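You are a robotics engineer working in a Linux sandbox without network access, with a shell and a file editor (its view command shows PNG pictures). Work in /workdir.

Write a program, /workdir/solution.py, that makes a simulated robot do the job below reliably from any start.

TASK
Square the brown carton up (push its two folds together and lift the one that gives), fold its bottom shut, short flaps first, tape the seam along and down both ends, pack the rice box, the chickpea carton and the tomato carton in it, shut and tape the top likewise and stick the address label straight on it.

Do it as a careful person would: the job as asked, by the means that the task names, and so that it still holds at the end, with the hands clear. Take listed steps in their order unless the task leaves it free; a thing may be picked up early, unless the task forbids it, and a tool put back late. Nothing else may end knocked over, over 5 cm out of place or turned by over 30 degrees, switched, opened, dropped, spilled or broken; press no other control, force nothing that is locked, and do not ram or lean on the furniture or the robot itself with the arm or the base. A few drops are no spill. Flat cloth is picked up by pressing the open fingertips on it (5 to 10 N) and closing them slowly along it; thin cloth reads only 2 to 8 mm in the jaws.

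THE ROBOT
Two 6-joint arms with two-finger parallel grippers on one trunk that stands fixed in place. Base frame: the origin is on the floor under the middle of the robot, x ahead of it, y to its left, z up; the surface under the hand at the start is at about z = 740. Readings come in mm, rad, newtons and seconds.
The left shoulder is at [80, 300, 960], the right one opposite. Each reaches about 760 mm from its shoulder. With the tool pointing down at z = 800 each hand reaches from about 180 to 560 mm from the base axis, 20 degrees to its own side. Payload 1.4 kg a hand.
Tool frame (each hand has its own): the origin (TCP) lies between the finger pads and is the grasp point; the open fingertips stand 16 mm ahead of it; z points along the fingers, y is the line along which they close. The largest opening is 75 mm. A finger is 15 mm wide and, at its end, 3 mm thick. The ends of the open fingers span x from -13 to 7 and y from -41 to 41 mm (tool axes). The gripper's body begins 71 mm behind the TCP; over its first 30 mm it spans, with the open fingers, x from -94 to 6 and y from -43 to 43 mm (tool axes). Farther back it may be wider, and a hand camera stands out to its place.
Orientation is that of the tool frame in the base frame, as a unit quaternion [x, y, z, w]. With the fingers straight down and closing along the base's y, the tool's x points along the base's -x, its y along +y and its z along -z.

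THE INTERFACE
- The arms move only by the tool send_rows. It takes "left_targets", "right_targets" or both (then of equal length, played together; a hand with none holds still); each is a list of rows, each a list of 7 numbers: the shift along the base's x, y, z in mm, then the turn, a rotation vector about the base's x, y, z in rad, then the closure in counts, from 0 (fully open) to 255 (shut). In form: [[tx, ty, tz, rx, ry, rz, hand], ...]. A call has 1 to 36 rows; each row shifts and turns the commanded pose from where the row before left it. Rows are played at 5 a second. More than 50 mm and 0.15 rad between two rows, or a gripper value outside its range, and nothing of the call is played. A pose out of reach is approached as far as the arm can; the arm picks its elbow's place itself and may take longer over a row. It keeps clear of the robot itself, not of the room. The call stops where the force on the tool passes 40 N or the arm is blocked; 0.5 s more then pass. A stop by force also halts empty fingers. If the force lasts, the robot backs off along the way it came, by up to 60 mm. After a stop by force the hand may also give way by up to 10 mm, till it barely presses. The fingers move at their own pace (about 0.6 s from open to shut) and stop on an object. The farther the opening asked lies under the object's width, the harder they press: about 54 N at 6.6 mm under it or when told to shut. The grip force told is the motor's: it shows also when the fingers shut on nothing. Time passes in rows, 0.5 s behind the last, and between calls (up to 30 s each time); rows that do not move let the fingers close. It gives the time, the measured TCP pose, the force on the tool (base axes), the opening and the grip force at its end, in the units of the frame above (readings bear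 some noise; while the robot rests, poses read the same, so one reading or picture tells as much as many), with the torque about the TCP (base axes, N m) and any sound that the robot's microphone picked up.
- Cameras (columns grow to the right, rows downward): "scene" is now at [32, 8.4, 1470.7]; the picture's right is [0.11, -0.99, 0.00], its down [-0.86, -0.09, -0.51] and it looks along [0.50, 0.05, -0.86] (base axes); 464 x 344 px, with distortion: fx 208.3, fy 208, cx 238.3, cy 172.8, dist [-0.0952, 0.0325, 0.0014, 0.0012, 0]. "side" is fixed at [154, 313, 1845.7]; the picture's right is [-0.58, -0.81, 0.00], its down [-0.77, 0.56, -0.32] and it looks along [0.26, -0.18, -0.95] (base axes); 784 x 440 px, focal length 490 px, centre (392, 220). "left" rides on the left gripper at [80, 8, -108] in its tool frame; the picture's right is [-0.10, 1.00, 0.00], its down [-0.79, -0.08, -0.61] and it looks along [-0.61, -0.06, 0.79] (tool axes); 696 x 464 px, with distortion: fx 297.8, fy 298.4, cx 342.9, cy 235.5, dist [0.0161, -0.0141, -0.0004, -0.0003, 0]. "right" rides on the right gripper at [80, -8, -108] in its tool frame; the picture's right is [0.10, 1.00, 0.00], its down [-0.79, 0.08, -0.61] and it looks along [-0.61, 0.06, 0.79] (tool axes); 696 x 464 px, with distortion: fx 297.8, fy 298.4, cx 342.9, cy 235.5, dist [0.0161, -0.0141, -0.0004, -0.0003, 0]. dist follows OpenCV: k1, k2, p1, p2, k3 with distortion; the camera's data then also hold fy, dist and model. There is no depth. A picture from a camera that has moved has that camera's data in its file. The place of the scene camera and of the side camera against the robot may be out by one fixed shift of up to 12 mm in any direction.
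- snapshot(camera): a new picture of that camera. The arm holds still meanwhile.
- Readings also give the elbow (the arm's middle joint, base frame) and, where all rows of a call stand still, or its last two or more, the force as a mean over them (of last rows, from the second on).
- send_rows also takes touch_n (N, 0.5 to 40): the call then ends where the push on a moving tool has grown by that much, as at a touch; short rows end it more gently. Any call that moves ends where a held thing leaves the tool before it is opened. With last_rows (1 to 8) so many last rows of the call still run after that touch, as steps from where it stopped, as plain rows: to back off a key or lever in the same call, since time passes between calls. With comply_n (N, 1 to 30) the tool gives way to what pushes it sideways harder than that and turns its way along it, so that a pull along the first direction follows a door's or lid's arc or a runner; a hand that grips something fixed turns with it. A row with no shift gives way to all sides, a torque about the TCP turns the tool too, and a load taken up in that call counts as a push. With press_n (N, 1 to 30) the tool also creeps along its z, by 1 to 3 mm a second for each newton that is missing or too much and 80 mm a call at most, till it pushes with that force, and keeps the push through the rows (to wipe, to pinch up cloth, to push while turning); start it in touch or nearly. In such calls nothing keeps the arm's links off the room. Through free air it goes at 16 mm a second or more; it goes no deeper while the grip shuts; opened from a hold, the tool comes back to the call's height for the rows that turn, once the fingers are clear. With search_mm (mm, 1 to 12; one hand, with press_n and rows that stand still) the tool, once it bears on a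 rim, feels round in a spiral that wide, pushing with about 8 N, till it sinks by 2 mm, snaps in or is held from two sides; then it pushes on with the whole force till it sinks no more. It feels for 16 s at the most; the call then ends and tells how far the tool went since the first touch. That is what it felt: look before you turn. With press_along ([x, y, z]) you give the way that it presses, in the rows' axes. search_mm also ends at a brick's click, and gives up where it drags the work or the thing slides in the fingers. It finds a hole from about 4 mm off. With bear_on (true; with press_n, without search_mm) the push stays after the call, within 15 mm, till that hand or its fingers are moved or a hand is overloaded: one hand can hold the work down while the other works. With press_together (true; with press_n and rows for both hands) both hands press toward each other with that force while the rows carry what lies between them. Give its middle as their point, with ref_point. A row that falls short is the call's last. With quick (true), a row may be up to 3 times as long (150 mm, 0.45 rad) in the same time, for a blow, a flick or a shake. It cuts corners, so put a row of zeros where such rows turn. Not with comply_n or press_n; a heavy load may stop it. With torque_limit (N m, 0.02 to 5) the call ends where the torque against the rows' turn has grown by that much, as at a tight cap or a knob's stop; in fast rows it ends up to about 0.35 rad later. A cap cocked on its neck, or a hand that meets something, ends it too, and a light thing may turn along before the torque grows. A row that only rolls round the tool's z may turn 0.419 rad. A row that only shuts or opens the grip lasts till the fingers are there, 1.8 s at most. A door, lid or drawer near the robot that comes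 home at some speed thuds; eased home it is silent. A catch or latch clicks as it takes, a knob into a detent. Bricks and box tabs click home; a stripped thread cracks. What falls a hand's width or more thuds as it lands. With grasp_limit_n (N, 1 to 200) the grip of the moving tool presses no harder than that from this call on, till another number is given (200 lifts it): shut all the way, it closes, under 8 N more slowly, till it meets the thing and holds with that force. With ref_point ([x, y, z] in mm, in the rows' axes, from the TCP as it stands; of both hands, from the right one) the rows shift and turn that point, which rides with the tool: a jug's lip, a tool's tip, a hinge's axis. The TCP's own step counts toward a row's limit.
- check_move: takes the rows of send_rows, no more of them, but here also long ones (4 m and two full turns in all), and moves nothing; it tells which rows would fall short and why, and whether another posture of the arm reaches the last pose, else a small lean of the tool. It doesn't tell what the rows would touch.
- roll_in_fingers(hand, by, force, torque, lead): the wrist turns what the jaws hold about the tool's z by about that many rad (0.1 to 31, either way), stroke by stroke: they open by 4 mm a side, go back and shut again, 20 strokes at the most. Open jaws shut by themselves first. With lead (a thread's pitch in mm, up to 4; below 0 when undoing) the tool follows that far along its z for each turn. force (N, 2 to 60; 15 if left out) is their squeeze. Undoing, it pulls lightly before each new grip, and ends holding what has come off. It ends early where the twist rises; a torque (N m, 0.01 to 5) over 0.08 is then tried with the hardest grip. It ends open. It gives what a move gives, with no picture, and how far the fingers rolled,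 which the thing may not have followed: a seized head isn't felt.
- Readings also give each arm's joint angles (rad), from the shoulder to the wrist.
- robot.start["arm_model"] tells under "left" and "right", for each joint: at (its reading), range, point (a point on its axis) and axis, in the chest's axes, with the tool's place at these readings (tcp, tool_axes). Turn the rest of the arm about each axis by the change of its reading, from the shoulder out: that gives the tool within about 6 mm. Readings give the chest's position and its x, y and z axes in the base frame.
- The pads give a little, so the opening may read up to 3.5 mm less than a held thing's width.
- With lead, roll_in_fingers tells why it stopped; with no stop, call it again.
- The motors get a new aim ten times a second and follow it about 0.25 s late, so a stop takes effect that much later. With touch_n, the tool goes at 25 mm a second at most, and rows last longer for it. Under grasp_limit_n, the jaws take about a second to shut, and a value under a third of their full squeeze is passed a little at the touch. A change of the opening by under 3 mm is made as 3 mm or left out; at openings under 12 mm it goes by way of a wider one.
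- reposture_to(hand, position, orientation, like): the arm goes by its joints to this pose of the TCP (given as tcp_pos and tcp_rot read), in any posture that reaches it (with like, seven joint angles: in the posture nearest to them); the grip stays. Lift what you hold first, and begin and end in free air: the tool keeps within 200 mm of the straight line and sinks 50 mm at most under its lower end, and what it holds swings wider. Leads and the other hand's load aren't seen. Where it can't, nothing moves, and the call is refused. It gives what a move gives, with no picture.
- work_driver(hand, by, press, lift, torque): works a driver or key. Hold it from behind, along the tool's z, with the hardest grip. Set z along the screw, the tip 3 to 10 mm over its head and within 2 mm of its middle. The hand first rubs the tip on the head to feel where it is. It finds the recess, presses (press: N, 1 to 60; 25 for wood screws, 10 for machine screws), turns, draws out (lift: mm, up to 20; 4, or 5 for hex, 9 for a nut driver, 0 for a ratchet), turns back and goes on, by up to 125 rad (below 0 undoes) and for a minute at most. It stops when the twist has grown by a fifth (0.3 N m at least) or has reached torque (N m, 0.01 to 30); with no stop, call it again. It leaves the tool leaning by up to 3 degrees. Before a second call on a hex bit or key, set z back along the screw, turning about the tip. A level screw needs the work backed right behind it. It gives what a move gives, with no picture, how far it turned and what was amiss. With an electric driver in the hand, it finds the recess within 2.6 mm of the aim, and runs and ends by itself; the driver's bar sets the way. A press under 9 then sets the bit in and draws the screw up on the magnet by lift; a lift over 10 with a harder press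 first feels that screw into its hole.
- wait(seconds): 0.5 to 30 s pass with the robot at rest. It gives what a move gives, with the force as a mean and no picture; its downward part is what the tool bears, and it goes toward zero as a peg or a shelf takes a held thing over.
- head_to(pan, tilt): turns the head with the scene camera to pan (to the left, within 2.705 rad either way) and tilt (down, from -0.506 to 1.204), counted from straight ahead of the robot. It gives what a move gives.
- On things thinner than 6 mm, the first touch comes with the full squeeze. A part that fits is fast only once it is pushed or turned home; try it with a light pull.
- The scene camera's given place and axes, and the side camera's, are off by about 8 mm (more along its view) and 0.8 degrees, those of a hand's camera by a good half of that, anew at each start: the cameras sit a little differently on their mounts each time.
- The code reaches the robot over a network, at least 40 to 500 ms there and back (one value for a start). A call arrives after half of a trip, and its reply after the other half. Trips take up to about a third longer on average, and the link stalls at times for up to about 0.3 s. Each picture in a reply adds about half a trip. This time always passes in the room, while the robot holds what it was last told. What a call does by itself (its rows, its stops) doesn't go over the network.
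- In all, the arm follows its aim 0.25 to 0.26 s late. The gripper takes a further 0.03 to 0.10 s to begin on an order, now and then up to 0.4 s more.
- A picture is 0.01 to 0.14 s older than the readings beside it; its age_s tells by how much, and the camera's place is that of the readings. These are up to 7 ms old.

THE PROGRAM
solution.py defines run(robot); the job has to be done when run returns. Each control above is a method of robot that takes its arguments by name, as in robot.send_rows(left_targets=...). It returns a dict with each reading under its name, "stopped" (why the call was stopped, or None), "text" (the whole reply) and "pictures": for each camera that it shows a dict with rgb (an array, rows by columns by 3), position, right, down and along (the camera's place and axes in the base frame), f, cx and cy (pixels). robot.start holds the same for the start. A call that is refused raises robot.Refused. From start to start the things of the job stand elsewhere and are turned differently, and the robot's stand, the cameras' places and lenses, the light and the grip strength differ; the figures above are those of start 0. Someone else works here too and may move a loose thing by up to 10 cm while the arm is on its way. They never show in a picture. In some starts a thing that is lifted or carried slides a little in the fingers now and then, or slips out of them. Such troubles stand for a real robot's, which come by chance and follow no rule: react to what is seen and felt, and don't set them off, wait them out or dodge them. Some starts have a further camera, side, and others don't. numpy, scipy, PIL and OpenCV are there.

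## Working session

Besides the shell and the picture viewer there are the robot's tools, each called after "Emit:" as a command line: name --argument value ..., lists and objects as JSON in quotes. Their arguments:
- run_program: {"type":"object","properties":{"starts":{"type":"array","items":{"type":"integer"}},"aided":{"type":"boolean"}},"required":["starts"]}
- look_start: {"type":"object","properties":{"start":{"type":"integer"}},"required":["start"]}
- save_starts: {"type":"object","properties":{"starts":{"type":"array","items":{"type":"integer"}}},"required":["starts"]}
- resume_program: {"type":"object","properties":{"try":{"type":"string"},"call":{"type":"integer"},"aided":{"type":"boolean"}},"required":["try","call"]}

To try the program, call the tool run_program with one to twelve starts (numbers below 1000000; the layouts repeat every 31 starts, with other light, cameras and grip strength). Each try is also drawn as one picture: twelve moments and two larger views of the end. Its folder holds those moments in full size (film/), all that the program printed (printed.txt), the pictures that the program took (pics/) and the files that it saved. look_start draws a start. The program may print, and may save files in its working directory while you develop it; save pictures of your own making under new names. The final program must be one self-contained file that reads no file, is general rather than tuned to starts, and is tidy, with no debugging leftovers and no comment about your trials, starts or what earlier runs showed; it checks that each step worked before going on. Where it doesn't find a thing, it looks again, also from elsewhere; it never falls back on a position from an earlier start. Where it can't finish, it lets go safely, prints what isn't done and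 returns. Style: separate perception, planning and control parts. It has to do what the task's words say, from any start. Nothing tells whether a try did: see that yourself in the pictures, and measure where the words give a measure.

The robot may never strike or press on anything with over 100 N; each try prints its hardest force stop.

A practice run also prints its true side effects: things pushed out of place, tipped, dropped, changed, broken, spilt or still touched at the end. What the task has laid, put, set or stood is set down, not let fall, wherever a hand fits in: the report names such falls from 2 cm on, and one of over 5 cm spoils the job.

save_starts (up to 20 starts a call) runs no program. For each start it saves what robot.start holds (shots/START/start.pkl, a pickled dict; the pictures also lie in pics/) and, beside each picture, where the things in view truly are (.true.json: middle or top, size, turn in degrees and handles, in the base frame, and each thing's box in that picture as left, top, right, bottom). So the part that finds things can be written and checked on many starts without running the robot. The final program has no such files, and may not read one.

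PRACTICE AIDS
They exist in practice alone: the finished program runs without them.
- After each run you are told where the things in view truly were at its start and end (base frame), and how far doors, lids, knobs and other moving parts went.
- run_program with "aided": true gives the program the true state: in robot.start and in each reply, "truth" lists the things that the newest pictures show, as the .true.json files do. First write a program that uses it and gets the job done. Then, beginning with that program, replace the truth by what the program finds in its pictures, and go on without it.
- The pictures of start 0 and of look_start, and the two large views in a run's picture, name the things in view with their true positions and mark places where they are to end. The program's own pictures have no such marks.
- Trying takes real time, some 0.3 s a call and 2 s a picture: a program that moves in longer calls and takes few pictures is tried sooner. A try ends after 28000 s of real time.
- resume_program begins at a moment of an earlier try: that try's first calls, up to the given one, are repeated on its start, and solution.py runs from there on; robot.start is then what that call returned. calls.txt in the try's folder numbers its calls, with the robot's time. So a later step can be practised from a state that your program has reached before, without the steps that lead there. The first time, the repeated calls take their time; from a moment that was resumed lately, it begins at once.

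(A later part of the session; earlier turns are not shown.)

```bash
cd /workdir && for s in 227 231 232 234 261; do echo == $s; wc -l runs/088_start$s/log.txt; ls runs/088_start$s | head -5; done; cat ov.sh; cat dev.py | head -150
```

```text
== 227
442 runs/088_start227/log.txt
calls.txt
film
film.png
log.txt
p001_left.jpg
== 231
115 runs/088_start231/log.txt
calls.txt
film
film.png
log.txt
p001_left.jpg
== 232
241 runs/088_start232/log.txt
calls.txt
film
film.png
log.txt
p001_left.jpg
== 234
393 runs/088_start234/log.txt
calls.txt
film
film.png
log.txt
p001_left.jpg
== 261
307 runs/088_start261/log.txt
calls.txt
film
film.png
log.txt
p001_left.jpg
#!/bin/bash
# overview of a run's log: ov.sh 056_start95 [from-step [to-step]]
d=$(ls -d /workdir/runs/$1* | head -1)
awk -v a=${2:-0} -v b=${3:-99} '/^=== MARK/{k=$5} k>=a&&k<=b' $d/log.txt | grep -v -E "picture|^ *[0-9]+ t *[0-9]|roller|^  File|^    [a-z~^]*[ ~^]*$" | sed -E 's/ +/ /g; s/=== MARK/\n#/; s/(bbf|fbf|lbf|rbf|btf|ftf|ltf|rtf)=-?[0-2]\b ?//g; s/bw=[0-9]+ ?//; s/ carton tip/C/; s/ tilt 0//; s/ plan / /' | tr '\n' '|' | sed 's/||#/\n#/g' | cut -c1-${4:-700}; echo


# ---- development hooks
import pickle, os, sys
np.set_printoptions(precision=1, suppress=True, linewidth=200)
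DEV = dict(n=0, truth={}, last_truth={}, log=[])
_LOG = None
_print = print
def print(*a, **k):
    global _LOG
    if _LOG is None: _LOG = open('log.txt', 'w')
    _print(*a, **k, file=_LOG, flush=True)
def _trace(s, part):
    DEV['n'] += 1
    o = s.read
    extra = [l for l in o['text'].split('\n') if not l.startswith(('stops so far', 'clock', 'left_', 'right_', 'chest', 'head pan')) and 'joints allow' not in l]
    out = '%3d t%5.1f' % (DEV['n'], o['clock'])
    for h in part:
        p, R = s.pose(h)
        out += ' | %s %s e%s r%s F%s o%.1f' % (h[0], np.round(s.aim[h][0]).astype(int), p - s.aim[h][0], np.round(np.degrees(rotvec(R @ s.aim[h][1].T))).astype(int), np.round(s.force(h)).astype(int), s.opening(h))
    print(out.replace('  ', ' ').replace('[ ', '['), _short(' ; '.join(extra))[:300])
    DEV['log'].append((DEV['n'], {k: v for k, v in o.items() if k not in ('pictures', 'text')}, dict(s.aim), dict(s.closure)))
    if not DRY: pickle.dump(DEV['log'], open('reads.pkl', 'wb'))
def _seen(s, camera, reply):
    DEV['n'] += 1
    for t in reply.get('truth', []) or []:
        DEV['truth'][t['name']] = t
    DEV['last_truth'] = {t['name']: t for t in reply.get('truth', []) or []}
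    pic = reply['pictures'][camera]
    if DRY: return
    cv2.imwrite('p%03d_%s.jpg' % (DEV['n'], camera), pic['rgb'][:, :, ::-1] if camera in ('scene', 'side') else pic['rgb'][::-1, ::-1, ::-1], [1, 92])
    pickle.dump(dict(pic=pic, truth=DEV['last_truth'], tag=DEV.pop('tag', {}), room=room_state(s.room), held=dict(s.held), read={k: v for k, v in s.read.items() if k not in ('pictures', 'text', 'arm_model')}), open('p%03d_%s.pkl' % (DEV['n'], camera), 'wb'))
    print('%3d picture %s' % (DEV['n'], camera))
Hands.trace = _trace
Hands.seen = _seen
def _tilt(s, part):
    if DEV.get('tilts') and not DRY and abs(part[-1][1][2, 1]) > 0.02:
        s.picture('scene'); T = DEV['last_truth']; out = []
        for w in ('front', 'back'):
            a, b = (T.get('brown carton %s %s flap' % (w, e)) for e in ('top', 'bottom'))
            if a and b: d = np.array(b['pivot']) - a['pivot']; out.append(round(np.degrees(np.arctan2(d[2], -d[0]))))
        print('     tilt', out, 'h', round(part[-1][0][2] - TABLE), 'turn', round(np.degrees(np.arcsin(part[-1][1][2, 1]))), angles(T))
Hands.tilt = _tilt
def _short(t):
    import re
    t = re.sub(r'stopped in row (\d+) \((\w)\w+ hand\): the force on the tool changed by as much.*?tool got', r'TOUCH\1\2', t)
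    t = t.replace(' (the readings are from after the stop); the commanded pose is now the measured one', '').replace('the force on the tool passed its limit at', 'FORCE')
    return t.replace(' hand out of reach, approached as far as the arm can', ' OUT').replace(' (1 is at the shoulder)', '')
DRY = 'dry' in os.getcwd()
if DRY: Strip.correct = lambda *a: 0; Hands.span = lambda s: 250; Job.arrived = lambda *a: None; Hands.bear = lambda s, h, p, f: s.go(h, p); Hands.heard = lambda s: 'rip'; Squaring.span = lambda *a: 0
LOCAL = {'': ('centre', (0, 0, -86.75)), ' back wall': ('centre', (0, 0, 86.75)), ' left wall': ('centre', (121.75, 0, 0)), ' right wall': ('centre', (-121.75, 0, 0))}
for _e, _k in ((' top flap', -1), (' bottom flap', 1)):
    LOCAL.update({' front' + _e: ('pivot', (0, 50.5 * _k, -86.75)), ' back' + _e: ('pivot', (0, 50.5 * _k, 86.75)), ' left' + _e: ('pivot', (121.75, 47 * _k, 0)), ' right' + _e: ('pivot', (-121.75, 47 * _k, 0))})
def true_carton(T, c):
    """the carton c moved to where the truth has it; and the worst misfit"""
    pairs = []
    for n, (key, loc) in LOCAL.items():
        t = T.get('brown carton' + n)
        if t is None: continue
        loc = np.array(loc, float)
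        if c.flat:
            k = (loc[2] + 86.75) / 173.5; loc = vec(np.clip(loc[0], -120, 120) - 170 * k, loc[1], 0)
        pairs.append((loc, np.array(t[key])))
        if 'front' in n or 'back' in n:
            if 'flap' in n: a = np.array(t['axis']); a = a * np.sign(a @ c.left); pairs += [(loc + EX * k, np.array(t[key]) + a * k) for k in (-120, 120)]
    if len(pairs) < 2: return None, 0
    A = np.array([turn(EX, c.tip) @ a for a, b in pairs]); B = np.array([b for a, b in pairs])
    a, b = A - A.mean(0), B - B.mean(0)
    psi = np.degrees(np.arctan2(np.sum(a[:, 0] * b[:, 1] - a[:, 1] * b[:, 0]), np.sum(a[:, :2] * b[:, :2])))
    R = turn(EZ, psi); new = c.but(xy=B.mean(0) - R @ A.mean(0), psi=psi)
    return new, np.abs(new.centre + A @ R.T - B).max()
def angles(T):
    return ' '.join('%s=%d' % (''.join(w[0] for w in n.split()[2:]), t['now']) for n, t in sorted(T.items()) if 'now' in t)
EDGES = np.array([(545,368,235),(552,356,228),(528,469,284),(583,406,332),(570,358,288),(659,227,276),(680,339,320),(583,266,280),(649,341,324),(689,317,300),(538,325,228),(592,394,268),(608,245,296),(734,218,378),(542,345,276),(584,454,284),(577,229,228),(618,220,270),(504,272,288),(570,258,272),(658,221,268),(635,267,268),(674,339,336),(639,257,304),(606,314,270),(520,308,240),(564,332,232),(571,268,276),(669,275,328),(620,358,328),(629,171,284)])
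TNAME = {GUN: 'red tape gun', FEEDER: 'address label'}
def _count(s): DEV['n'] += 1
def _told(s, name, x, *a):
    t = DEV['last_truth'].get(TNAME.get(name, name)); err = ''
    if t: err = 'ERR %s %d' % (vec(x[0], x[1], x[3]) - t['centre'], wrap(x[2] - t['yaw'], 180 if name in ITEMS else 360))
    print('   saw', name[:4], np.round(x[:3]).astype(int), [round(float(v), 2) for v in a if np.isscalar(v)], err)
def _told_carton(s, c, x, score, mean, found):
    DEV['fits'] = DEV.get('fits', []) + [(c, x, score, mean, found)]
def _report(s, kind, result):
    T = DEV['last_truth']; fits = DEV.pop('fits', []); c = fits[result][0] if kind == 'C' and result is not None else max(fits, key=lambda f: f[2])[0]
    new, miss = true_carton(T, c) if T else (None, 0)
    print('   %s=%s tip %d' % (kind, result, c.tip), c.centre[:2], '%.1f' % c.psi, 'skew %d' % c.skew if c.skew else '', c.long if max(c.long) else '', ' '.join('(%d %.2f %.2f)' % f[2:] for f in fits),
          'ERR %s %.1f miss %d' % ((c.centre - new.centre)[:2], c.psi - new.psi, miss) if new else '', angles(T))
    return result
_find_carton, _carton_moved = Eyes.find_carton, Eyes.carton_moved
Eyes.find_carton = lambda s, *a: _report(s, 'C', _find_carton(s, *a))
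Eyes.carton_moved = lambda s: _report(s, 'moved', _carton_moved(s))
def _told_roller(s, carton, place, contrast):
    T = DEV['last_truth']; tr = true_roller(s.hands, carton, T) if T else None; new = true_carton(T, carton)[0] if T else None
    print('     ROLLER seen', carton.offsets(place), round(float(contrast), 2), 'true', tr, 'carton off', new and carton.offsets(new.centre)[:2], new and round(new.psi - carton.psi, 1))
def _peek(s):
    s.scene(); T = DEV['last_truth']
    if T:
        new, miss = true_carton(T, s.room.carton)
        print('   peek', new and s.room.carton.offsets(new.centre)[:2], new and round(new.psi - s.room.carton.psi, 1), 'tilt', T.get('brown carton', {}).get('tilt'), angles(T))
Eyes.count, Eyes.told, Eyes.told_carton, Eyes.told_roller, Eyes.peek = _count, _told, _told_carton, _told_roller, _peek
class DryEyes:
    def __init__(s, H, room): s.H, s.room, s.mounts, s.labelled = H, room, {}, False
    def check_hand(s, hand): pass
    def survey(s):
        T = {t['name']: t for t in s.H.robot.start['truth']}; room = s.room
        for n in list(ITEMS) + [GUN, FEEDER]: t = T[TNAME.get(n, n)]; room.poses[n] = np.array(t['centre']), turn(EZ, t['yaw'])
        room.carton = true_carton(T, Carton((0, 0), 90, flat=True))[0]
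        room.edge = float(min(EDGES, key=lambda e: np.linalg.norm(room.poses[FEEDER][0][:2] - e[:2]))[2])
        print('   edge', room.edge)
    def find(s, n): pass
    def on_table(s, n): return True
    def label_close_up(s, g): s.H.robot.width = 0; return g
    def close_up(s, hand, n, within):
        s.H.robot.width = 2 * s.room.parts(n)[0].half[1] - 1
        return s.room.poses[n]
    def share(s, hand, colour, solid): return 0.2
    def find_carton(s, *states):
        if states: s.room.carton = states[0]
        return 0
    def carton_moved(s): return False
    def find_roller(s, *a): return None
    def taped_share(s): return 1.0
    def find_label(s):
        was, s.labelled = s.labelled, True
        return 1 if was else None
    def peek(s): pass
def true_roller(H, c, T):
    g = compose(H.pose('right'), inverse(TAPING_GRASP)); t = T.get('red tape gun')
    if not t or 'handles' not in t: return None
    d = unit(np.array(t['handles'][0]) - t['centre']); d0 = unit(g[1] @ vec(-93.2, -17.6, 0)); Rt = Rot.from_rotvec(np.cross(d0, d)).as_matrix() @ g[1]
    return (true_carton(T, c)[0] or c).offsets(np.array(t['centre']) + Rt @ ROLLER)
def roller(strip, plan):
    if not DRY: print('     roller', plan.roller(strip.hands.pose('right')), 'off', plan.offset)
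if DRY: Eyes = DryEyes
def room_state(room):
    return dict(vars(room), carton=room.carton and {k: getattr(room.carton, k) for k in ('centre', 'psi', 'tip', 'flat', 'shut', 'short', 'long', 'skew')})
def load_room(room, st):
    vars(room).update(st); c = st['carton'] and dict(st['carton'])
    if c: c['tip'] = int(c['tip'])
    room.carton = c and Carton(c.pop('centre'), **c)
    return room
def mark(J, k, label=''):
    st = dict(k=k, hands={k: v for k, v in vars(J.hands).items() if k not in ('robot', 'room', 'read')}, room=room_state(J.room), holding=J.holding, gun_home=J.gun_home, packing=J.packing,
              workplace=J.workplace and (J.workplace.flat.centre, J.workplace.keep_clear, J.workplace.flat.psi), truth=DEV['truth'], eyes={k: v for k, v in vars(J.eyes).items() if k not in ('H', 'hands', 'room')})
    pickle.dump(st, open('state%03d.pkl' % DEV['n'], 'wb')); print('=== MARK', DEV['n'], 'step', k, label, 't', round(J.hands.read['clock']))
def resume(robot, run, call):
    import glob
    J = Job(robot); d = glob.glob('/workdir/runs/%s*' % run)[0]; st = pickle.load(open(d + '/state%03d.pkl' % call, 'rb'))
    vars(J.hands).update(st['hands']); load_room(J.room, st['room']); J.holding, J.gun_home, DEV['truth'] = st['holding'], st['gun_home'], st['truth']; vars(J.eyes).update(st['eyes']); J.packing = st['packing']
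    if st['workplace']: J.workplace = Workplace.__new__(Workplace); J.workplace.flat = Carton(st['workplace'][0], st['workplace'][2], flat=True); J.workplace.keep_clear = st['workplace'][1]; f = J.workplace.flat; m = f.centre + f.left * Squaring.OUTSIDE; J.workplace.side = Carton(m, f.psi, skew=18); J.workplace.standing = f.but(flat=False, tip=90, xy=(min(m[0], max(435, J.room.edge + 92)), m[1]))
```

```bash
cd /workdir && sed -n 150,200p dev.py; cat e.py; ./ov.sh 088_start227 7 9 1500; echo; grep -n "MARK" runs/088_start227/log.txt | tail -2
```

```text
    if st['workplace']: J.workplace = Workplace.__new__(Workplace); J.workplace.flat = Carton(st['workplace'][0], st['workplace'][2], flat=True); J.workplace.keep_clear = st['workplace'][1]; f = J.workplace.flat; m = f.centre + f.left * Squaring.OUTSIDE; J.workplace.side = Carton(m, f.psi, skew=18); J.workplace.standing = f.but(flat=False, tip=90, xy=(min(m[0], max(435, J.room.edge + 92)), m[1]))
    DEV['log'] = [x for x in pickle.load(open(d + '/reads.pkl', 'rb')) if x[0] <= call]; DEV['n'] = call
    return J, st['k']
def steps(J, first=0, last=99, tries=3):
    for k, (name, step) in list(enumerate(J.steps() + [('gun back', J.return_gun)]))[first:last + 1]:
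        mark(J, k, name); J.persist(step, tries)
    mark(J, k + 1, 'end')
def run(robot):
    import traceback
    try: exp(robot)
    except BaseException: print('!!! ' + traceback.format_exc()[-700:])
def exp(robot):
    steps(Job(robot), tries=1 if DRY else 3)
|# 242 step 7 turn the carton over t 576| Turning 0.94| Carrying 1.0| moved=False tip 90 [ 442.7 -115.3] 94.3 (4986 0.88 0.77) (4986 0.88 0.77) ERR [2.9 0.2] -0.7 miss 2 bbf=90 fbf=90 lbf=94 lw=87 rbf=95| spans [242 242 242 243 243]| C=0 tip 90 [403.7 1.6] 92.0 (5191 0.87 0.88) ERR [ 2.9 -1.3] -0.0 miss 2 bbf=90 fbf=90 lbf=94 lw=87 rbf=94| Carrying 0.64| moved=False tip 90 [403.3 2. ] 92.2 (5175 0.86 0.87) (5175 0.86 0.87) ERR [ 2.5 -0.9] 0.2 miss 2 bbf=90 fbf=90 lbf=94 lw=87 rbf=94| spans [246 246 246 245 244 243 243]| faces 180 0.61 0.2 -0.03| faces 90 0.47 0.2 -0.01| faces 270 0.47 0.2 -0.01| faces 360 0.61 0.18 -0.03| C=3 tip 360 [623.8 27. ] 78.5 (2026 0.61 0.46) (2025 0.60 0.46) (2020 0.60 0.41) (2037 0.61 0.47) ERR [32.5 7.8] -1.2 miss 174 bbf=90 lbf=92 lw=87 rbf=91 | faces 180 0.61 0.2 -0.02| faces 90 0.5 0.21 -0.0| faces 270 0.49 0.21 -0.01| faces 360 0.59 0.2 -0.03| C=0 tip 180 [705.3 17. ] 83.6 (1986 0.59 0.44) (1971 0.58 0.43) (1970 0.59 0.41) (1985 0.60 0.44) | Carrying -1.23|!!! Failure('no way found for carrying')| C=0 tip 180 [706.3 11.8] 81.1 (1991 0.60 0.43) | Carrying -0.55|!!! Failure('no way found for carrying')| C=0 tip 180 [705.9 15.5] 83.1 (1993 0.60 0.44) | Carrying -1.4|!!! Failure('no way found for carrying')|!!! "solution.py", line 2160, in turn_over| self.tumble(Carrying, self.turning.side.but(tip=room.carton.tip), self.turning.upright)| self.bring(start)| self.transfer(carrying, goal)| free = planner(room.imagined(room.carton, GUN, *ITEMS), goal)


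250:=== MARK 170 step 6 tape the bottom t 408
372:=== MARK 242 step 7 turn the carton over t 576
```

```bash
cd /workdir && ./ov.sh 088_start231 0 9 2500; echo;  ./ov.sh 088_start232 1 9 2000; echo; ./ov.sh 088_start234 6 9 1500; echo; ./ov.sh 088_start261 3 9 1500
```

```text
|# 0 step 0 find the things t 0| mount left [ 0.3 -2.1 2.5 0. 0. -0. ] 0.56| mount right [ 2.2 0.9 1.3 -0.1 0.1 -0.2] 0.6| mount scene [ 2.4 -8.7 -0.3 -0.1 -0.1 -0.5] 0.96| flat carton [456.1 101.7 94.3] 0.83 0.84| saw tape [ 550 -269 -3] [0.45, 0.52] | saw labe [538 340 -61] [0.75, 0.87] ERR [-4.4 -5.3 0. ] 0| saw rice [415 458 -89] [0.76, 0.51] ERR [ 0.9 1.3 -0. ] 0| saw chic [366 314 -5] [0.78, 0.64] ERR [ 0.2 -0.8 -0. ] 1| saw toma [ 451 -451 -33] [0.79, 0.55] ERR [-1.4 6.4 -0. ] -1
# 6 step 1 make room t 11| Workplace 0.58| workplace [380. -25. 90.]| Parking 0.64| saw chic [368 312 -6] [0.8, 0.9] ERR [ 1.6 -2.9 3.2] 0| saw chic [367 312 -6] [0.77, 0.83] ERR [ 1.2 -3. 2.2] 0| rests 4.100002776568999| saw chic [ 318 504 -107] [0.8, 0.64] ERR [ 0.4 -5.8 -0. ] 0| Parking 1.0| saw toma [ 449 -452 -33] [0.9, 0.92] ERR [-3.3 5.2 -2.5] -2| saw toma [ 450 -453 -33] [0.88, 0.89] ERR [-1.6 3.8 -2.3] -2| rests -0.5999950022882103| saw toma [ 403 -501 7] [0.78, 0.51] ERR [ 1.1 5.1 -0. ] 4| Parking 1.0| saw tape [ 562 -282 -6] [0.57, 0.95] ERR [ 7.1 -5. -25.2] -2| saw tape [ 567 -282 -6] [0.73, 0.93] ERR [ 11.9 -5.3 -21.5] -2|!!! Failure('the tape gun is not in the fingers as it should be')| C=0 tip 0 [456.2 101.7] 94.3 (4527 0.81 0.81) | Workplace 0.58| workplace [380. -25. 90.]| Parking 1.0| saw tape [ 563 -283 -6] [0.55, 0.95] ERR [ 7.5 -5.7 -25.6] -2| saw tape [ 567 -282 -6] [0.74, 0.92] ERR [ 11.6 -5.3 -21.3] -2|!!! Failure('the tape gun is not in the fingers as it should be')| C=0 tip 0 [456.1 101.9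] 94.3 (4533 0.81 0.83) | Workplace 0.58| workplace [380. -25. 90.]| Parking 1.0| saw tape [ 563 -280 -7] [0.57, 0.95] ERR [ 7.7 -5.5 -25.2] -1| saw tape [ 567 -281 -7] [0.81, 0.92] ERR [ 12. -6.2 -21.3] -1|!!! Failure('the tape gun is not in the fingers as it should be')|!!! 1972, in make_room| self.clear_away(GUN, keep_clear)| self.relocate(name, lambda: Parking(room, name, working_grasps(room, name), keep_clear, for_now=True))| self.put(HAND_FOR[name], self.pick(name, planner).place)| raise Failure("the %s is not in the fingers as it should be" % name)|<run_path>.Failure: the tape gun is not in the fingers as it should be||


|# 6 step 1 make room t 10| Workplace 0.82| workplace [472. -25. 90.]| Parking 0.78| saw chic [411 354 -9] [0.87, 0.94] ERR [-2.7 -4.3 -1.9] -2| saw chic [413 353 -9] [0.85, 0.93] ERR [-0.9 -4.9 -2.1] -3|!!! Dropped('the left hand lost what it held')| saw chic [417 355 -8] [0.82, 0.81] ERR [4.1 1.6 0. ] 0| C=0 tip 0 [517.6 173.9] 99.4 (4026 0.77 0.85) | Workplace 0.82| workplace [472. -25. 90.]| Parking 1.0| saw chic [411 351 -11] [0.83, 0.89] ERR [-2.3 -2.5 0.7] -2| saw chic [412 350 -12] [0.86, 0.93] ERR [-1.2 -3.4 -0.4] -2| rests 4.199997409545745| saw chic [307 301 -90] [0.72, 0.71] ERR [ 7.3 -0.9 -0. ] 0| Parking 1.0| saw toma [ 515 -324 -172] [0.84, 0.93] ERR [3.6 0.5 0. ] 0| saw toma [ 514 -325 -172] [0.87, 0.92] ERR [ 2.8 -0.6 0.4] 1|!!! Dropped('the right hand lost what it held')| saw toma [ 388 -444 -178] [0.82, 0.61] ERR [ 2. 2.8 -0. ] 0| C=0 tip 0 [517.6 173.6] 99.4 (4053 0.77 0.85) | Workplace 0.82| workplace [472. -25. 90.]| Parking 1.0| saw tape [ 531 -184 9] [0.72, 0.92] ERR [ 9.4 5.6 -2.8] 1| saw tape [ 530 -186 9] [0.7, 0.86] ERR [ 8.3 3.8 -2.2] 1| rests 1.2000053537177564| saw tape [ 458 -607 31] [0.77, 0.71] ERR [-0.3 9.9 -0.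 ] 1
# 57 step 2 square the carton t 135| C=0 tip 0 [517.2 175.2] 99.5 (4013 0.77 0.83) | Dragging 0.92| moved=False tip 0 [518.8 173. ] 99.1 (3794 0.83 0.89) (3794 0.83 0.89) ERR [ 0.9 -4.7] 0.5 miss 5 lw=2 | level {'left': np.float64(-2.726270912215682), 'right': np.float64(3.341726697441345)}| C=0 tip 0 [473.8 -8.5] 90.1 (4355 0.87 0.91) ERR [0.7 6.5] 0.5 miss 5 lw=2 | Squaring 1.0| moved=False tip 0 [473.1 -14.8] 90.0 (4767 0.83 0.87) (4767 0.83 0.87) ERR [0.1 0.2] 0.4 miss 5 lw=2 | drift {'left': array([ 0. , 22.6, 1.4]), 'right': array([-0.5, 18.1, 2.1])} 4.686291501015262 span 420.51747941883565| span 414.8 of 410.0| span 412.0 of 409.6| span 402.8 of 405.6| span 385.6 of 380.9| span 296.6 of 296.1| faces 0 1.33 0.0 -0.0| C=0 tip 0 [476. 27.7] 90.8 skew 11 (4409 0.77 0.91) (2740 0.52 0.09) (2998 0.61 0.11) (3348 0.74 0.13) ERR [ 1.6 18.7] 0.3 miss 19 lw=76 
# 91 step 3 stand it bottom up t 217| Standing 0.7| moved=False tip 0 [475.6 29.1] 90.9 skew 11 (4390 0.77 0.93) (4374 0.76 0.94) ERR [ 1.2 20.2] 0.4 miss 19 lw=76 | spans [252 251 251 251 251 251 252 252]| faces 90 0.75 0.01 -0.01| faces 0 0.71 -0.01 0.0| C=0 tip 90 [426.8 -0.2] 93.5 skew 3 (5161 0.78 0.85) (5053 0.81 0.39) ERR [1.4 0.3] 1.1 miss 4 lw=85 rw=85
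# 105 step 4 fold the short bottom flaps t 248| Creasing 1.0| moved=False tip 90 [427.2 -0.1] 94.1 skew 4 (5048 0.76 0.83) (5048 0.76 0.83) ERR [1.7 0.4] 1.7 miss 4 lw=85 rw=85| peek [ 1.4 -17.1] 61.5 tilt 89 lw=12 rw=12| peek [ 6.5 -14.7] -7.2 tilt 89 lw=13 rw=13| C=None tip 90 [139. 22.5] 150.1 (-28 -0.00 0.28) (78 0.01 0.16) (367 0.09 0.23) (420 0.10 0.16) (467 0.12 0.14) ERR [-234.1 -26.1] -17.5 miss 54 lw=44 rw=44| C=None tip 90 [140.9 25.4] 150.5 (-279 -0.04 0.14) (-130 -0.04 0.15) (438 0.11 0.18) (331 0.08 0.23) (403 0.10 0.15) (445 0.11 0.14) |!!! Failure('the carton is not to be seen')| C=None tip 90 [103.7 35.4] 155.9 skew 16 (-367 -0.09 0.38) (532 0.13 0.34) (526 0.11 0.16) (385 0.08 0.28) (527 0.13 0.29) (545 0.11 0.17) | Creasing 1.0| moved=True tip 90 [363.2 54.7] 21.4 skew -43 (-619 -0.09 0.23) (688 0.13 0.41) (1420 0.30 0.29) (1989 0.52 0.50) ERR [-13.2 1.8] -95.3 miss 197 lw=44 rw=44| C=None tip 90 [106.8 35.4] 156.0 skew 13 (-361 -0.08 0.38) (532 0.13 0.32) (526 0.11 0.15) (371 0.08 0.24) (529 0.13 0.31) (532 0.11 0.17) | C=None tip 90 [104.7 36.5] 155.6 skew 15 (-344 -0.08 0.38) (529 0.13 0.31) (535 0.11 0.16) (359 0.07 0.22) (529 0.13 0.33) (537 0.11 0.14) |!!! Failure('the carton is not to be seen')| C=None tip 90 [102.7 36.2] 154.6 skew 15 (-345 -0.08 0.38) (509 0.12 0.36) (529 0.11 0.14) (357 0.07 0.24) (511 0.12 0.31) (530 0.11 0.16) | Creasing 1.0| moved=True tip 90 [364.8 54.4] 22.5 skew -43 (-601 -0.09 0.23) (761 0.15 0.40) (1161 0.22 0.24) (2000 0.52 0.49) ERR [-11.7 1.5] -94.2 miss 197 lw=44 rw=44| C=None tip 90 [102.8 33.2] 155.4 skew 14 (-382 -0.09 0.37) (531 0.13 0.33) (528 0.11 0.13) (379 0.08 0.29) (530 0.13 0.34) (536 0.11 0.19) | C=None tip 90 [113.4 67. ] 132.4 skew 38 (-325 -0.08 0.39) (533 0.13 0.32) (526 0.11 0.15) (383 0.08 0.27)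 (524 0.13 0.31) (527 0.11 0.17) |!!! Failure('the carton is not to be seen')|!!! f DRY else 3)| mark(J, k, name); J.persist(step, tries)| return step()| paths = self.approach(lambda: Creasing(room, a


|# 171 step 6 tape the bottom t 402| saw tape [ 457 -654 14] [0.75, 0.69] ERR [-1.8 8.6 -0. ] 1| C=0 tip 90 [ 453.8 -105.9] 93.0 (50.0, 50.0) (5601 0.79 0.72) | Taking 0.28| saw tape [ 457 -660 16] [0.62, 0.85] ERR [-2.3 3.1 7.3] 3| saw tape [ 456 -662 15] [0.57, 0.91] ERR [-3.4 0.9 8.8] 2| Taping 0.44| ROLLER seen [-219.1 96.3 -175.8] 0.44 true [-187.2 93.7 -175.4] carton off [-4.6 0.4] 0.0| ROLLER seen [-144. -4.8 0.8] 0.92 true [-142.5 -5.3 -0.4] carton off [-4.7 1.8] 0.0| ROLLER seen [-101.7 0.4 12. ] 1.01 true [-98.6 -1.1 12.5] carton off [-4.7 1.8] 0.0| peek [-4.7 1.8] 0.0 tilt 90 bbf=90 fbf=90 lbf=95 ltf=3 lw=87 rbf=98| ROLLER seen [-43.8 -4.1 12. ] 1.06 true [-40.6 -3.5 11.9] carton off [-4.5 -1.2] 0.0| ROLLER seen [10. -7.4 12. ] 1.06 true [11.3 -6.3 12.8] carton off [-4.5 -1.2] 0.0| ROLLER seen [56.7 -6.6 12. ] 1.19 true [59.3 -4.7 11.2] carton off [-4.9 -1.2] 0.1| ROLLER seen [105.9 -5.4 12. ] 1.05 true [109.8 -3.1 11.8] carton off [-4.5 -1.3] -0.0| peek [-4.6 1. ] 0.0 tilt 90 bbf=90 fbf=90 lbf=95 ltf=3 lw=87 rbf=98| peek [-4.6 0.8] 0.0 tilt 90 bbf=90 fbf=90 lbf=95 ltf=3 lw=87 rbf=98|!!! Dropped('the right hand lost what it held')| saw tape [ 533 -227 -32] [0.08, -0.0] | saw tape [ 564 -214 -104] [0.08, -0.0] | saw tape [ 622 -491 76] [0.3, 0.0] | C=0 tip 90 [ 464.8 -292.2] 96.5 (6338 0.87 0.89) ERR [-1.3 -7.7] -0.5 miss 1 fbf=90 | Carrying -0.33|!!! Failure('no way found for carrying')| C=0 tip 90 [ 465. -292.6] 96.6 (6345 0.88 0.89) ERR [-1.1 -8. ] -0.3 miss 1 fb


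|# 82 step 3 stand it bottom up t 170| Standing 0.7| moved=False tip 0 [472.3 16.1] 88.6 skew 10 (7152 0.80 0.95) (7152 0.80 0.95) ERR [-0.2 14.5] 0.4 miss 25 lw=75 rw=75| spans [242 241 241 239 239 238 239 238]| faces 90 0.66 0.01 -0.01| faces 0 0.69 0.01 0.0| C=0 tip 90 [445.8 1.8] 98.0 skew 6 (8452 0.81 0.90) (8055 0.81 0.47) ERR [-1.3 2.7] 3.1 miss 8 lw=83 rw=83
# 96 step 4 fold the short bottom flaps t 200| Creasing 1.0| moved=False tip 90 [446.4 1.3] 99.2 skew 8 (8456 0.81 0.87) (8464 0.81 0.86) ERR [-0.9 4.4] 4.3 miss 8 lw=83 rw=83|!!! Failure('a short flap did not go down')| C=0 tip 90 [429.7 37.7] 112.4 skew 7 (5126 0.52 0.46) (5153 0.53 0.44) | Standing 0.66| moved=True tip 90 [439.9 19.2] 114.2 skew 17 (5136 0.53 0.62) (5136 0.53 0.62) ERR [20.4 -6.3] 7.9 miss 17 bbf=-12 fbf=-12 lbf=29 lw=77 rbf=31 rw=77| C=0 tip 90 [440.3 18.6] 114.4 skew 17 (5115 0.53 0.58) | Standing 0.56| moved=True tip 90 [430. 38.1] 112.1 skew 6 (5121 0.52 0.45) (5121 0.52 0.45) ERR [11.6 8.2] 5.7 miss 17 bbf=-12 fbf=-12 lbf=29 lw=77 rbf=31 rw=77| C=0 tip 90 [440.1 18.7] 114.6 skew 17 (5098 0.53 0.56) | Standing 0.56| spans [238 237 240 241 241]| C=0 tip 90 [430.2 14.1] 96.6 skew 0 (6003 0.60 0.48) ERR [12. 16.7] 2.8 miss 7 bbf=-12 lbf=29 lw=83 rbf=30 rw=83| Creasing 1.0| moved=False tip 90 [438.3 -21.1] 97.0 skew 17 (6104 0.60 0.59) (6224 0.64 0.55) ERR [ 20.8 -18.6] 3.2 miss 7 bbf=-12 fbf=-12 lbf=29 lw=83 rbf=30 rw=83| peek [ -1.2 -15.3] 0.1 tilt 88 bbf=-12 fbf=-12 lbf=172 lw=89 rbf=157 rw=89| peek [-14.4 -14. ] -0.9 tilt 88 bbf=-12 fbf=-12 lbf=159 lw=86 rbf=172 rtf=4 rw=86| C=0 tip 90 [432.1 6.7] 95.9 (7458 0.80 0.72) ERR [16. 3.8] 0.8 miss 4 bbf=-12 fbf=-12 lbf=107 lw=87 rbf=107 rw=87
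# 140 step 5 fold the long bottom flaps t 330| Carrying 1.0| moved=False tip 90 [432.2 6.5] 96.1 (7140 0.76 0.74) (7140 0.76 0.74) ERR [16.2 3.6] 1.0 miss 4 bbf=-12 fbf=-12 lbf=107 lw=87 rbf=107 rw=87| spans [240 240 241 241 241]| C=0 tip 90 [ 461.5 -105.3] 96.7 (7771 0.79 0.76) ERR [16.5 2.3] -0.1 miss 3 bbf=-12 fbf=-12 lbf=98 lw=87 rbf=99 rw=87| Bending 1.0| moved=False tip 90 [ 461.4 -105.1] 96.6 (7623 0.77 0.69) (7623 0.77 0.69) ERR [16.4 2. ] -0.1 miss 4 bbf=-12 fbf=-12 lbf=98 lw=87 rbf=99 rw=87| peek [ -0.6 -17.8] 0.6 tilt 88 bbf=-12 fbf=-12 lbf=98 lw=87 rbf=99 rw=87| peek [ -0.6 -17.8] 0.6 tilt 88 bbf=-12 fbf=-12 lbf=98 lw=87 rbf=99 rw=87| C=1 tip 90 [ 460.1 -106. ] 97.4 (7534 0.76 0.72) (7557 0.76 0.68) | C=1 tip 90 [ 460.1 -106. ] 97.4 (7527 0.76 0.70) (7556 0.76 0.69) |!!! Failure('the carton has not followed')| C=0 tip 90 [ 460.2 -106. ] 97.4 (7549 0.76 0.69) | Bending 1.0| moved=False tip 90 [ 460. -105.8] 97.3 (7562 0.76 0.71) (7562 0.76 0.71) ERR [16.2 2.1] -0.0 miss 4 bbf=-12 fbf=-12 lbf=98 lw=87 rbf=99 rw=87| peek [ -0.2 -17.9] 0.4 tilt 88 bbf=-12 fbf=-12 lbf=98 lw=87 rbf=99 rw=87| peek [ -0.2 -17.9] 0.4 tilt 88 bbf=-12 fbf=-12 lbf=98 lw=87 rbf=99 rw=87| C=1 tip 90 [ 459.1 -106.7] 97.9 (7487 0.75 0.70) (7505 0.76 0.70) | C=1 tip 90 [ 459.1 -106.6] 98.0 (7483 0.75 0.70) (7503 0.75 0.68) |!!! Failure('the carton has not followed')| C=0 tip 90 [ 459.1 -106.6] 97.9 (7503 0.75 0.71) | Bending 1.0| moved=False tip 90 [ 459.1 -106.4] 97.7 (7512 0.76 0.70) (7512 0.76 
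```

```bash
cd /workdir && cat src/14_eyes.py
```

```text
# ---------------------------------------------------------------- perception: finding the things

# The cameras are checked on the robot itself: on its top, and on the end of a finger (tool frame, y from its pad).
PLATFORM = Box((45, 0, 892), (224, 816, 0)).corners()[::2]
FINGER_END = np.array([(5.4, 0, 16), (-2.7, 0, 16), (5.4, 2.6, 16), (-26, 0, -10), (6, 7.6, -10), (6, 0, -10)])
COLOUR_OF = {RICE: "orange", CHICKPEA: "yellow", TOMATO: "red"}
STRIPE = 9.0  # an item's face is pale along one edge


def appearance(name, pose, size):
    """Pairs of a colour and the solids that show it, each hiding those before it; the last is the sharpest."""
    def box(centre, measures):
        return Box(centre, measures).moved(pose).corners()

    if name == GUN:
        roll = compose(pose, (GUN_PARTS[1].centre, np.eye(3)))
        return [("orange", [disc(roll[0], 55, roll[1], 48)]),
                ("red", [box((-89, -16.7, 0), (128, 23, 34)), disc(roll[0] + 26 * roll[1][:, 2], 37, roll[1])])]
    if name == FEEDER:
        return [("dark", [box((0, 26, -39), (106, 108, 72))]), ("white", [box((0, 0, 0), LABEL + (0,))[::2]])]
    return [(COLOUR_OF[name], [box((0, 0, 0), size)])]


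def layers_of(name, pose, size, evidence):
    """The same with the evidence for each colour; an item also has to stand out from what is around it."""
    layers = [(evidence[colour], solids) for colour, solids in appearance(name, pose, size)]
    if name in ITEMS:
        return [(-layers[0][0], [Box((0, 0, 0), size + vec(44, 44, 0)).moved(pose).corners()])] + layers
    return layers


def evidence_for(name, colours, rim):
    if name in ITEMS:
        return {COLOUR_OF[name]: colours.filled(COLOUR_OF[name], rim, rim)}
    if name == FEEDER:
        return {"dark": colours["dark"], "white": colours.filled("white", rim + 3)}
    return {colour: colours.filled(colour, 3) for colour in ("orange", "red")}


def placed(x):
    """A pose from x, y, heading and height, and from two tilts if they are given."""
    return vec(x[0], x[1], x[3]), turn(EZ, x[2]) @ pose_of([0, 0, 0, *x[4:], 0, 0, 0])[1]


def parameters(pose):
    return vec(pose[0][0], pose[0][1], heading(pose[1][:, 0]), pose[0][2])


class Eyes:
    """Looks with the head's camera and the hands' ones, and tells the room what it finds."""
    TILT = 1.1

    def __init__(self, hands, room):
        self.hands, self.room = hands, room
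        self.mounts, self.greys, self.pan = {}, {}, None
        self.brown = None  # where the scene camera sees the carton's colour without the carton

    def scene(self, pan=0.0):
        if pan != self.pan:
            self.hands.robot.head_to(pan=pan, tilt=self.TILT)
            self.count()  # DEV
            self.pan = pan
        picture = self.hands.picture("scene")
        if "scene" not in self.mounts:
            self.check_head(View(picture, 1.0))
        view = View(picture, 1.0, self.mounts["scene"])
        return view, Colours(view, view.covered(self.arms(), 10), self.greys["scene"])

    def hand_view(self, hand):
        view = View(self.hands.picture(hand), 0.6, self.mounts[hand])
        return view, Colours(view, self.behind_fingers(view, hand), self.greys[hand])

    def behind_fingers(self, view, hand):
        return view.covered(self.hands.spheres(hand)[:2 * len(FINGER) + 12], 1)

    def arms(self):
        """Spheres that fill both arms down to their feet."""
        feet = [np.append(ARM[hand].base + EZ * height, 45) for hand in HANDS for height in (-40, 70)]
        return np.vstack([whole_arm(hand, self.hands.spheres(hand)) for hand in HANDS] + feet)

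    # ---- the first look

    def survey(self):
        self.mounts.pop("scene", None)
        view, colours = self.scene()
        self.room.edge = self.table_edge(view, colours)
        self.room.carton = self.flat_carton(view, colours)
        self.room.poses.clear()
        for name in (GUN, FEEDER, *ITEMS):
            self.find(name, (view, colours))
        things = self.room.carton.solids() + [solid for name in self.room.poses for solid in self.solids(name)]
        before_table = view.on_level(view.pixels(), TABLE)[..., 0] < self.room.edge + 6
        brown = (colours["card"] > -0.2) & colours.known & (cv2.dilate(view.mask(things), np.ones((9, 9))) == 0)
        self.brown = before_table | (cv2.dilate(brown.astype(np.uint8), np.ones((3, 3))) > 0)

    def check_head(self, view):
        warm, hidden = view.rgb @ vec(1.5, 0, -1), view.covered(self.arms(), 0) | ~view.inside
        evidence = (1.7 - warm / np.median(warm[~hidden & (view.mask([PLATFORM]) > 0)])) * ~hidden
        self.calibrate("scene", view, hidden, evidence, [PLATFORM], (7, 7, 10, 0.6, 0.6, 0.6))

    def check_hand(self, hand):
        view, (p, R) = View(self.hands.picture(hand), 0.6), self.hands.pose(hand)
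        ends = [(FINGER_END + EY * self.hands.opening(hand) / 2) * vec(1, side, 1) @ R.T + p for side in (1, -1)]
        self.calibrate(hand, view, self.behind_fingers(view, hand) | ~view.inside, -1.2 * np.log(view.rgb.sum(2) + 20),
                       ends, (4, 4, 5, 0.45, 0.45, 0.45))

    def calibrate(self, camera, view, hidden, evidence, solids, leeway):
        """Finds how a camera sits on its mount, and how it shows the grey table."""
        def shown(error):
            p, R = compose(compose(view.told, inverse(pose_of(error))), inverse(view.told))
            return [solid @ R.T + p for solid in solids]

        mount, found = snap(view, evidence.astype(np.float32), shown, np.zeros(6), leeway, 13)
        print('   mount', camera, mount, round(found, 2))  # DEV
        pixels = view.rgb[(view.mask([Box((520, 0, TABLE), (300, 900, 0)).corners()]) > 0) & ~hidden]
        warm = (pixels[:, 0] - pixels[:, 2]) / (pixels[:, 0] + pixels[:, 2] + 10)
        pixels = pixels[warm < np.percentile(warm, 10) + 0.08]
        self.greys[camera] = np.median(pixels[pixels[:, 1] > 0.7 * np.median(pixels[:, 1])], 0)
        self.mounts[camera] = mount if found > 0.25 else np.zeros(6)

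    @staticmethod
    def table_edge(view, colours):
        share = np.mean(view.sample(colours["grey"], grid((206, -400, TABLE), 2 * EX, 4 * EY, 140, 200)) > 0, 1)
        return 206.0 + 2 * np.argmax(np.minimum(share[:-12], share[12:]) > 0.15)

    def flat_carton(self, view, colours):
        card, grey = colours["card"], colours["grey"]

        def look(x):
            carton = Carton(x[:2], x[2], flat=True)
            return [(grey, [Box(carton.box.centre, 2 * carton.box.half + (50, 50, 0), x[2]).corners()]), (card, carton.solids())]

        _, mean, x = search(view, look, [(450, 80, psi) for psi in range(50, 135, 8)], 70)
        x, found = snap(view, card, lambda x: look(x)[1][1], x, (20, 20, 5), 7)
        print('   flat carton', x, round(mean, 2), round(found, 2))  # DEV
        if mean < 0.4 or found < 0.35:
            raise Failure("the flat carton is not to be seen")
        return Carton(x[:2], x[2], flat=True)

    # ---- loose things

    def solids(self, name):
        return [solid for _, solids in appearance(name, self.room.poses[name], self.room.sizes.get(name)) for solid in solids]

    def on_table(self, name, sight=None):
        """Looks for a thing all over the table; the head turns if it does not show straight ahead."""
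        aside = 0.6 * SIDE[HAND_FOR.get(name, "left")]
        far_out = name in self.room.poses and abs(self.room.poses[name][0][1]) > 660
        pans = (aside, 0.0, -aside) if far_out else (0.0, aside, -aside)
        return any(self.locate(name, *(sight if sight and not pan else self.scene(pan))) for pan in pans)

    def find(self, name, sight=None):
        if not self.on_table(name, sight):
            raise Failure("the %s is not to be seen" % name)

    def locate(self, name, view, colours):
        room, size = self.room, self.room.sizes.get(name)
        height = TABLE + (GUN_HEIGHT if name == GUN else FEEDER_HEIGHT if name == FEEDER else size[2] / 2)
        others = [solid for other in room.poses if other != name and (name == GUN or other not in ITEMS) for solid in self.solids(other)]
        free = (view.mask(others + (room.carton.solids() if room.carton_in_way else [])) == 0) \
            & (np.abs(view.on_level(view.pixels(), height)[..., 0] - room.edge - 230) < 330)
        evidence = {colour: image * free for colour, image in evidence_for(name, colours, 2).items()}

        def look(x):
            return layers_of(name, placed(x), size, evidence)

        turns = range(-175, 180 if name == GUN else 0, 10)
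        x = search(view, look, [(450, y, yaw, height) for y in (-450, 0, 450) for yaw in turns], 90)[2]
        _, mean, x = search(view, look, [x + vec(0, 0, yaw, 0) for yaw in range(-12, 13, 3)], 6)
        x, _ = snap(view, look(x)[-1][0], lambda x: look(x)[-1][1], x, (10, 10, 4, 0.01), 3)
        coloured = slide(view, look(x)[-1:], 0)[1]
        self.told(name, x, mean, coloured)  # DEV
        outline = np.vstack([solid for _, solids in look(x)[-2 + (name in ITEMS):] for solid in solids])
        if mean < {GUN: 0.3, FEEDER: 0.45}.get(name, 0.55) or coloured < 0.05 or not view.shows(outline):
            return False
        if name in ITEMS and name in room.poses:
            before = heading(room.poses[name][1][:, 0])
            x[2] = before + wrap(x[2] - before, 180)
        room.poses[name] = placed(x)
        return True

    def close_up(self, hand, name, within):
        """A thing's pose as the hand's readings would have it, or None if it is not so near to where it was thought to be."""
        view, colours = self.hand_view(hand)
        size, evidence, guess = self.room.sizes.get(name), evidence_for(name, colours, 10), parameters(self.room.poses[name])
        heights, leeway = (range(-21, 22, 7), (8, 2.5, 2.5)) if name == GUN else ((0,), (6, 1.5, 1.5))
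        _, mean, x = search(view, lambda x: layers_of(name, placed(x), size, evidence),
                            [guess + vec(0, 0, yaw, height) for yaw in (-12, -6, 0, 6, 12) for height in heights], 40)
        if name in ITEMS:
            size, evidence = size - STRIPE * EY, {COLOUR_OF[name]: colours.filled(COLOUR_OF[name], 5)}
        evidence = layers_of(name, placed(x), size, evidence)[-1][0]

        def solids(x):
            return appearance(name, placed(x), size)[-1][1]

        x, found = snap(view, evidence, solids, np.append(x, (0, 0)), (12, 12, 6, *leeway), 15)
        p, R = placed(x)
        if name in ITEMS:
            bands = [np.median(view.sample(view.rgb[..., 1], grid(p + R @ (size * vec(-0.3, side / 2, 0.5)), R[:, 0] * 2,
                                                                  R[:, 1] * side, 30, 19)), 0) for side in (1, -1)]
            pale = [np.mean(band[1:6]) - np.mean(band[12:]) for band in bands]
            p = p + R[:, 1] * STRIPE / 2 * np.sign(pale[0] - pale[1])
        self.told(name, np.concatenate([p[:2], x[2:]]), mean, found)  # DEV
        if found < 0.3 or mean + found < 0.8 or np.linalg.norm(x[:2] - guess[:2]) > within:
            return None
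        return p, turn(EZ, x[2])

    def label_close_up(self, guess):
        """The same for the label on its feeder, which lies level: a tilt that it shows is one of the hand."""
        view, colours = self.hand_view("left")
        evidence, guess = evidence_for(FEEDER, colours, 0), parameters(guess)
        _, mean, x = search(view, lambda x: layers_of(FEEDER, placed(x), None, evidence),
                            [guess + vec(0, 0, 0, height) for height in range(-28, 29, 7)], 40)
        x, found = snap(view, evidence["white"], lambda x: appearance(FEEDER, placed(x), None)[-1][1],
                        np.append(x, (0, 0)), (12, 12, 4, 10, 2.5, 2.5), 7)
        self.told(FEEDER, x, mean, found)  # DEV
        if found < 0.55 or np.linalg.norm(x[:2] - guess[:2]) > 35:
            return None
        (p, R), level, tip = placed(x), turn(EZ, x[2]), self.hands.tip("left")
        return tip + level @ R.T @ (p - tip), level

    def share(self, hand, colour, solid):
        """How much of a solid shows a colour, and not in deep shade, to a hand's camera."""
        view, colours = self.hand_view(hand)
        mask = view.mask([solid])
        return np.sum((colours.filled(colour, 5) > 0) * (colours["dark"] < -0.3) * mask) / max(mask.sum(), 1)

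    # ---- the carton

    def card(self, view, colours):
        things = view.mask([solid for name in self.room.poses for solid in self.solids(name)])
        return colours["card"] * (~self.brown & (things == 0))

    def fit_carton(self, view, evidence, carton, reach=45, again=2):
        """The carton where it shows best near its expected place: the evidence for it, whether it is plain, and the carton."""
        def at(x):
            return carton.but(xy=x[:2], psi=x[2], skew=x[3])

        def solids(x):
            return at(x).solids()

        skews = (0,) if not carton.limp else (8, 22) if carton.tip == 0 else (-12, 0, 12)
        guesses = [(*carton.centre[:2], carton.psi + yaw * bool(reach), skew) for yaw in (0, -9, 9, -20, 20) for skew in skews]
        x = search(view, lambda x: [(evidence, solids(x))], guesses, reach)[2]
        x, found = snap(view, evidence, solids, x, (10, 10, 4, 15), 6)
        score, mean, _ = slide(view, [(evidence, solids(x))], 0)
        self.told_carton(at(x), x, score, mean, found)  # DEV
        if abs(x[2] - carton.psi) > 14 and again:
            return self.fit_carton(view, evidence, at(x), reach, again - 1)
        return score, mean > 0.45 and found > 0.35, at(x)

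    def face(self, view, corner, along, across):
        """A strip of a face of the carton: how bright it is, and how much warmer its middle is than its sides."""
        r, _, b = np.moveaxis(view.sample(view.rgb, grid(corner, along / 54, across / 40, 55, 41)) / self.greys["scene"], -1, 0)
        warm = (r - b) / (r + b + 0.08)
        return np.median(r[:, :12]), warm[:, 17:24].mean(1) - np.median(warm[:, [0, 1, 39, 40]])

    def right_way_up(self, view, c):
        """An open top is dark, and the tape shows on the face where it is."""
        if c.flat or c.short:
            return True
        depth, corner = np.ptp(c.box.corners() @ c.ahead), c.box.centre * vec(1, 1, 0) - c.left * 80 + EZ * c.box.corners()[:, 2].max()
        light, top = self.face(view, corner - c.ahead * 65, c.left * 160, c.ahead * 130)
        near = self.face(view, corner - c.ahead * depth / 2 - EZ * 25, c.left * 160, -EZ * 127)[1]
        print('     faces', c.tip, round(light, 2), round(np.median(top), 2), round(np.median(near), 2))  # DEV
        return (light < 0.96) == c.open and (c.tip % 180 or (np.median(near) > 0.13) == (c.tip == 360)) and \
            (np.median(top) > 0.13) == ((c.tip, c.shut) in ((90, 1), (270, 2)))

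    def find_carton(self, *states):
        """Finds the carton in the likeliest of these states. Gives the number of that one, or None if it does not show."""
        view, colours = self.scene()
        evidence = self.card(view, colours)
        for reach in (45, 130):
            fits = [self.fit_carton(view, evidence, state, reach) for state in states or [self.room.carton]]
            best = int(np.argmax([score * (1 + (len(fits) > 1 and self.right_way_up(view, c))) for score, _, c in fits]))
            if fits[best][1]:
                self.room.carton = fits[best][2]
                return best
        return None

    def carton_moved(self):
        """Whether the carton, which the arms may hide in part, is clearly elsewhere than it was seen before."""
        view, colours = self.scene()
        evidence, before = self.card(view, colours), self.room.carton
        there = self.fit_carton(view, evidence, before, 0)
        score, _, now = self.fit_carton(view, evidence, before)
        return now.distance(before) > 14 and (score > there[0] + 0.05 * abs(score) or there[1] and there[2].distance(before) > 14)

    def find_roller(self, carton, centre):
        """How far along the seam and ahead of it the gun's roller is, by the black end that it turns to the camera."""
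        view = self.scene()[0]

        def arc(radius, angles):
            return [(carton.left * np.sin(a) - EZ * np.cos(a)) * radius - carton.ahead * 25 for a in np.radians(angles)]

        places = grid(centre - carton.left * 24 - carton.ahead * 30, carton.left * 1.5, carton.ahead * 1.5, 33, 41)
        light = np.log(view.rgb[..., 0] + 8)
        black, beside = ([view.sample(light, places + d) for d in points] for points in (
            arc(6, (-70, -25, 25, 70)), arc(21, (-60, -30, 0, 30, 60))))
        contrast = cv2.GaussianBlur(np.mean(beside, 0) - np.mean(black, 0), (5, 5), 0) * (1 - 0.25 * np.linspace(-1, 1, 41) ** 2)
        best = np.unravel_index(np.argmax(contrast), contrast.shape)
        self.told_roller(carton, places[best], contrast[best])  # DEV
        return carton.offsets(places[best])[:2] if contrast[best] > 0.5 else None

    def taped_share(self):
        """How much of the upper seam has tape on both its sides."""
        view, c = self.scene()[0], self.room.carton
        share = np.mean(self.face(view, c.point(-108, -60, c.rim), c.left * 216, c.ahead * 120)[1] > 0.13)
        print('   taped', round(share, 2))  # DEV
        return share

    def find_label(self):
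        """The label's offsets on the carton's top and its angle to the seam, or None if it is not there."""
        view, colours = self.scene()
        c, white = self.room.carton, colours.filled("white", 5)

        def solids(x):
            return appearance(FEEDER, placed([*x, c.rim]), None)[-1][1]

        white = np.where(view.mask(c.solids()) > 0, white, -1).astype(np.float32)
        _, mean, x = search(view, lambda x: [(white, solids(x))], [(*c.centre[:2], c.psi + yaw) for yaw in range(0, 180, 10)], 30)
        x, _ = snap(view, white, solids, x, (10, 10, 6), 3)
        found = np.append(c.offsets(np.append(x[:2], 0))[:2], wrap(x[2] - c.psi - 90, 180))
        print('   label', found, round(mean, 2))  # DEV
        return found if mean > 0.4 else None
```

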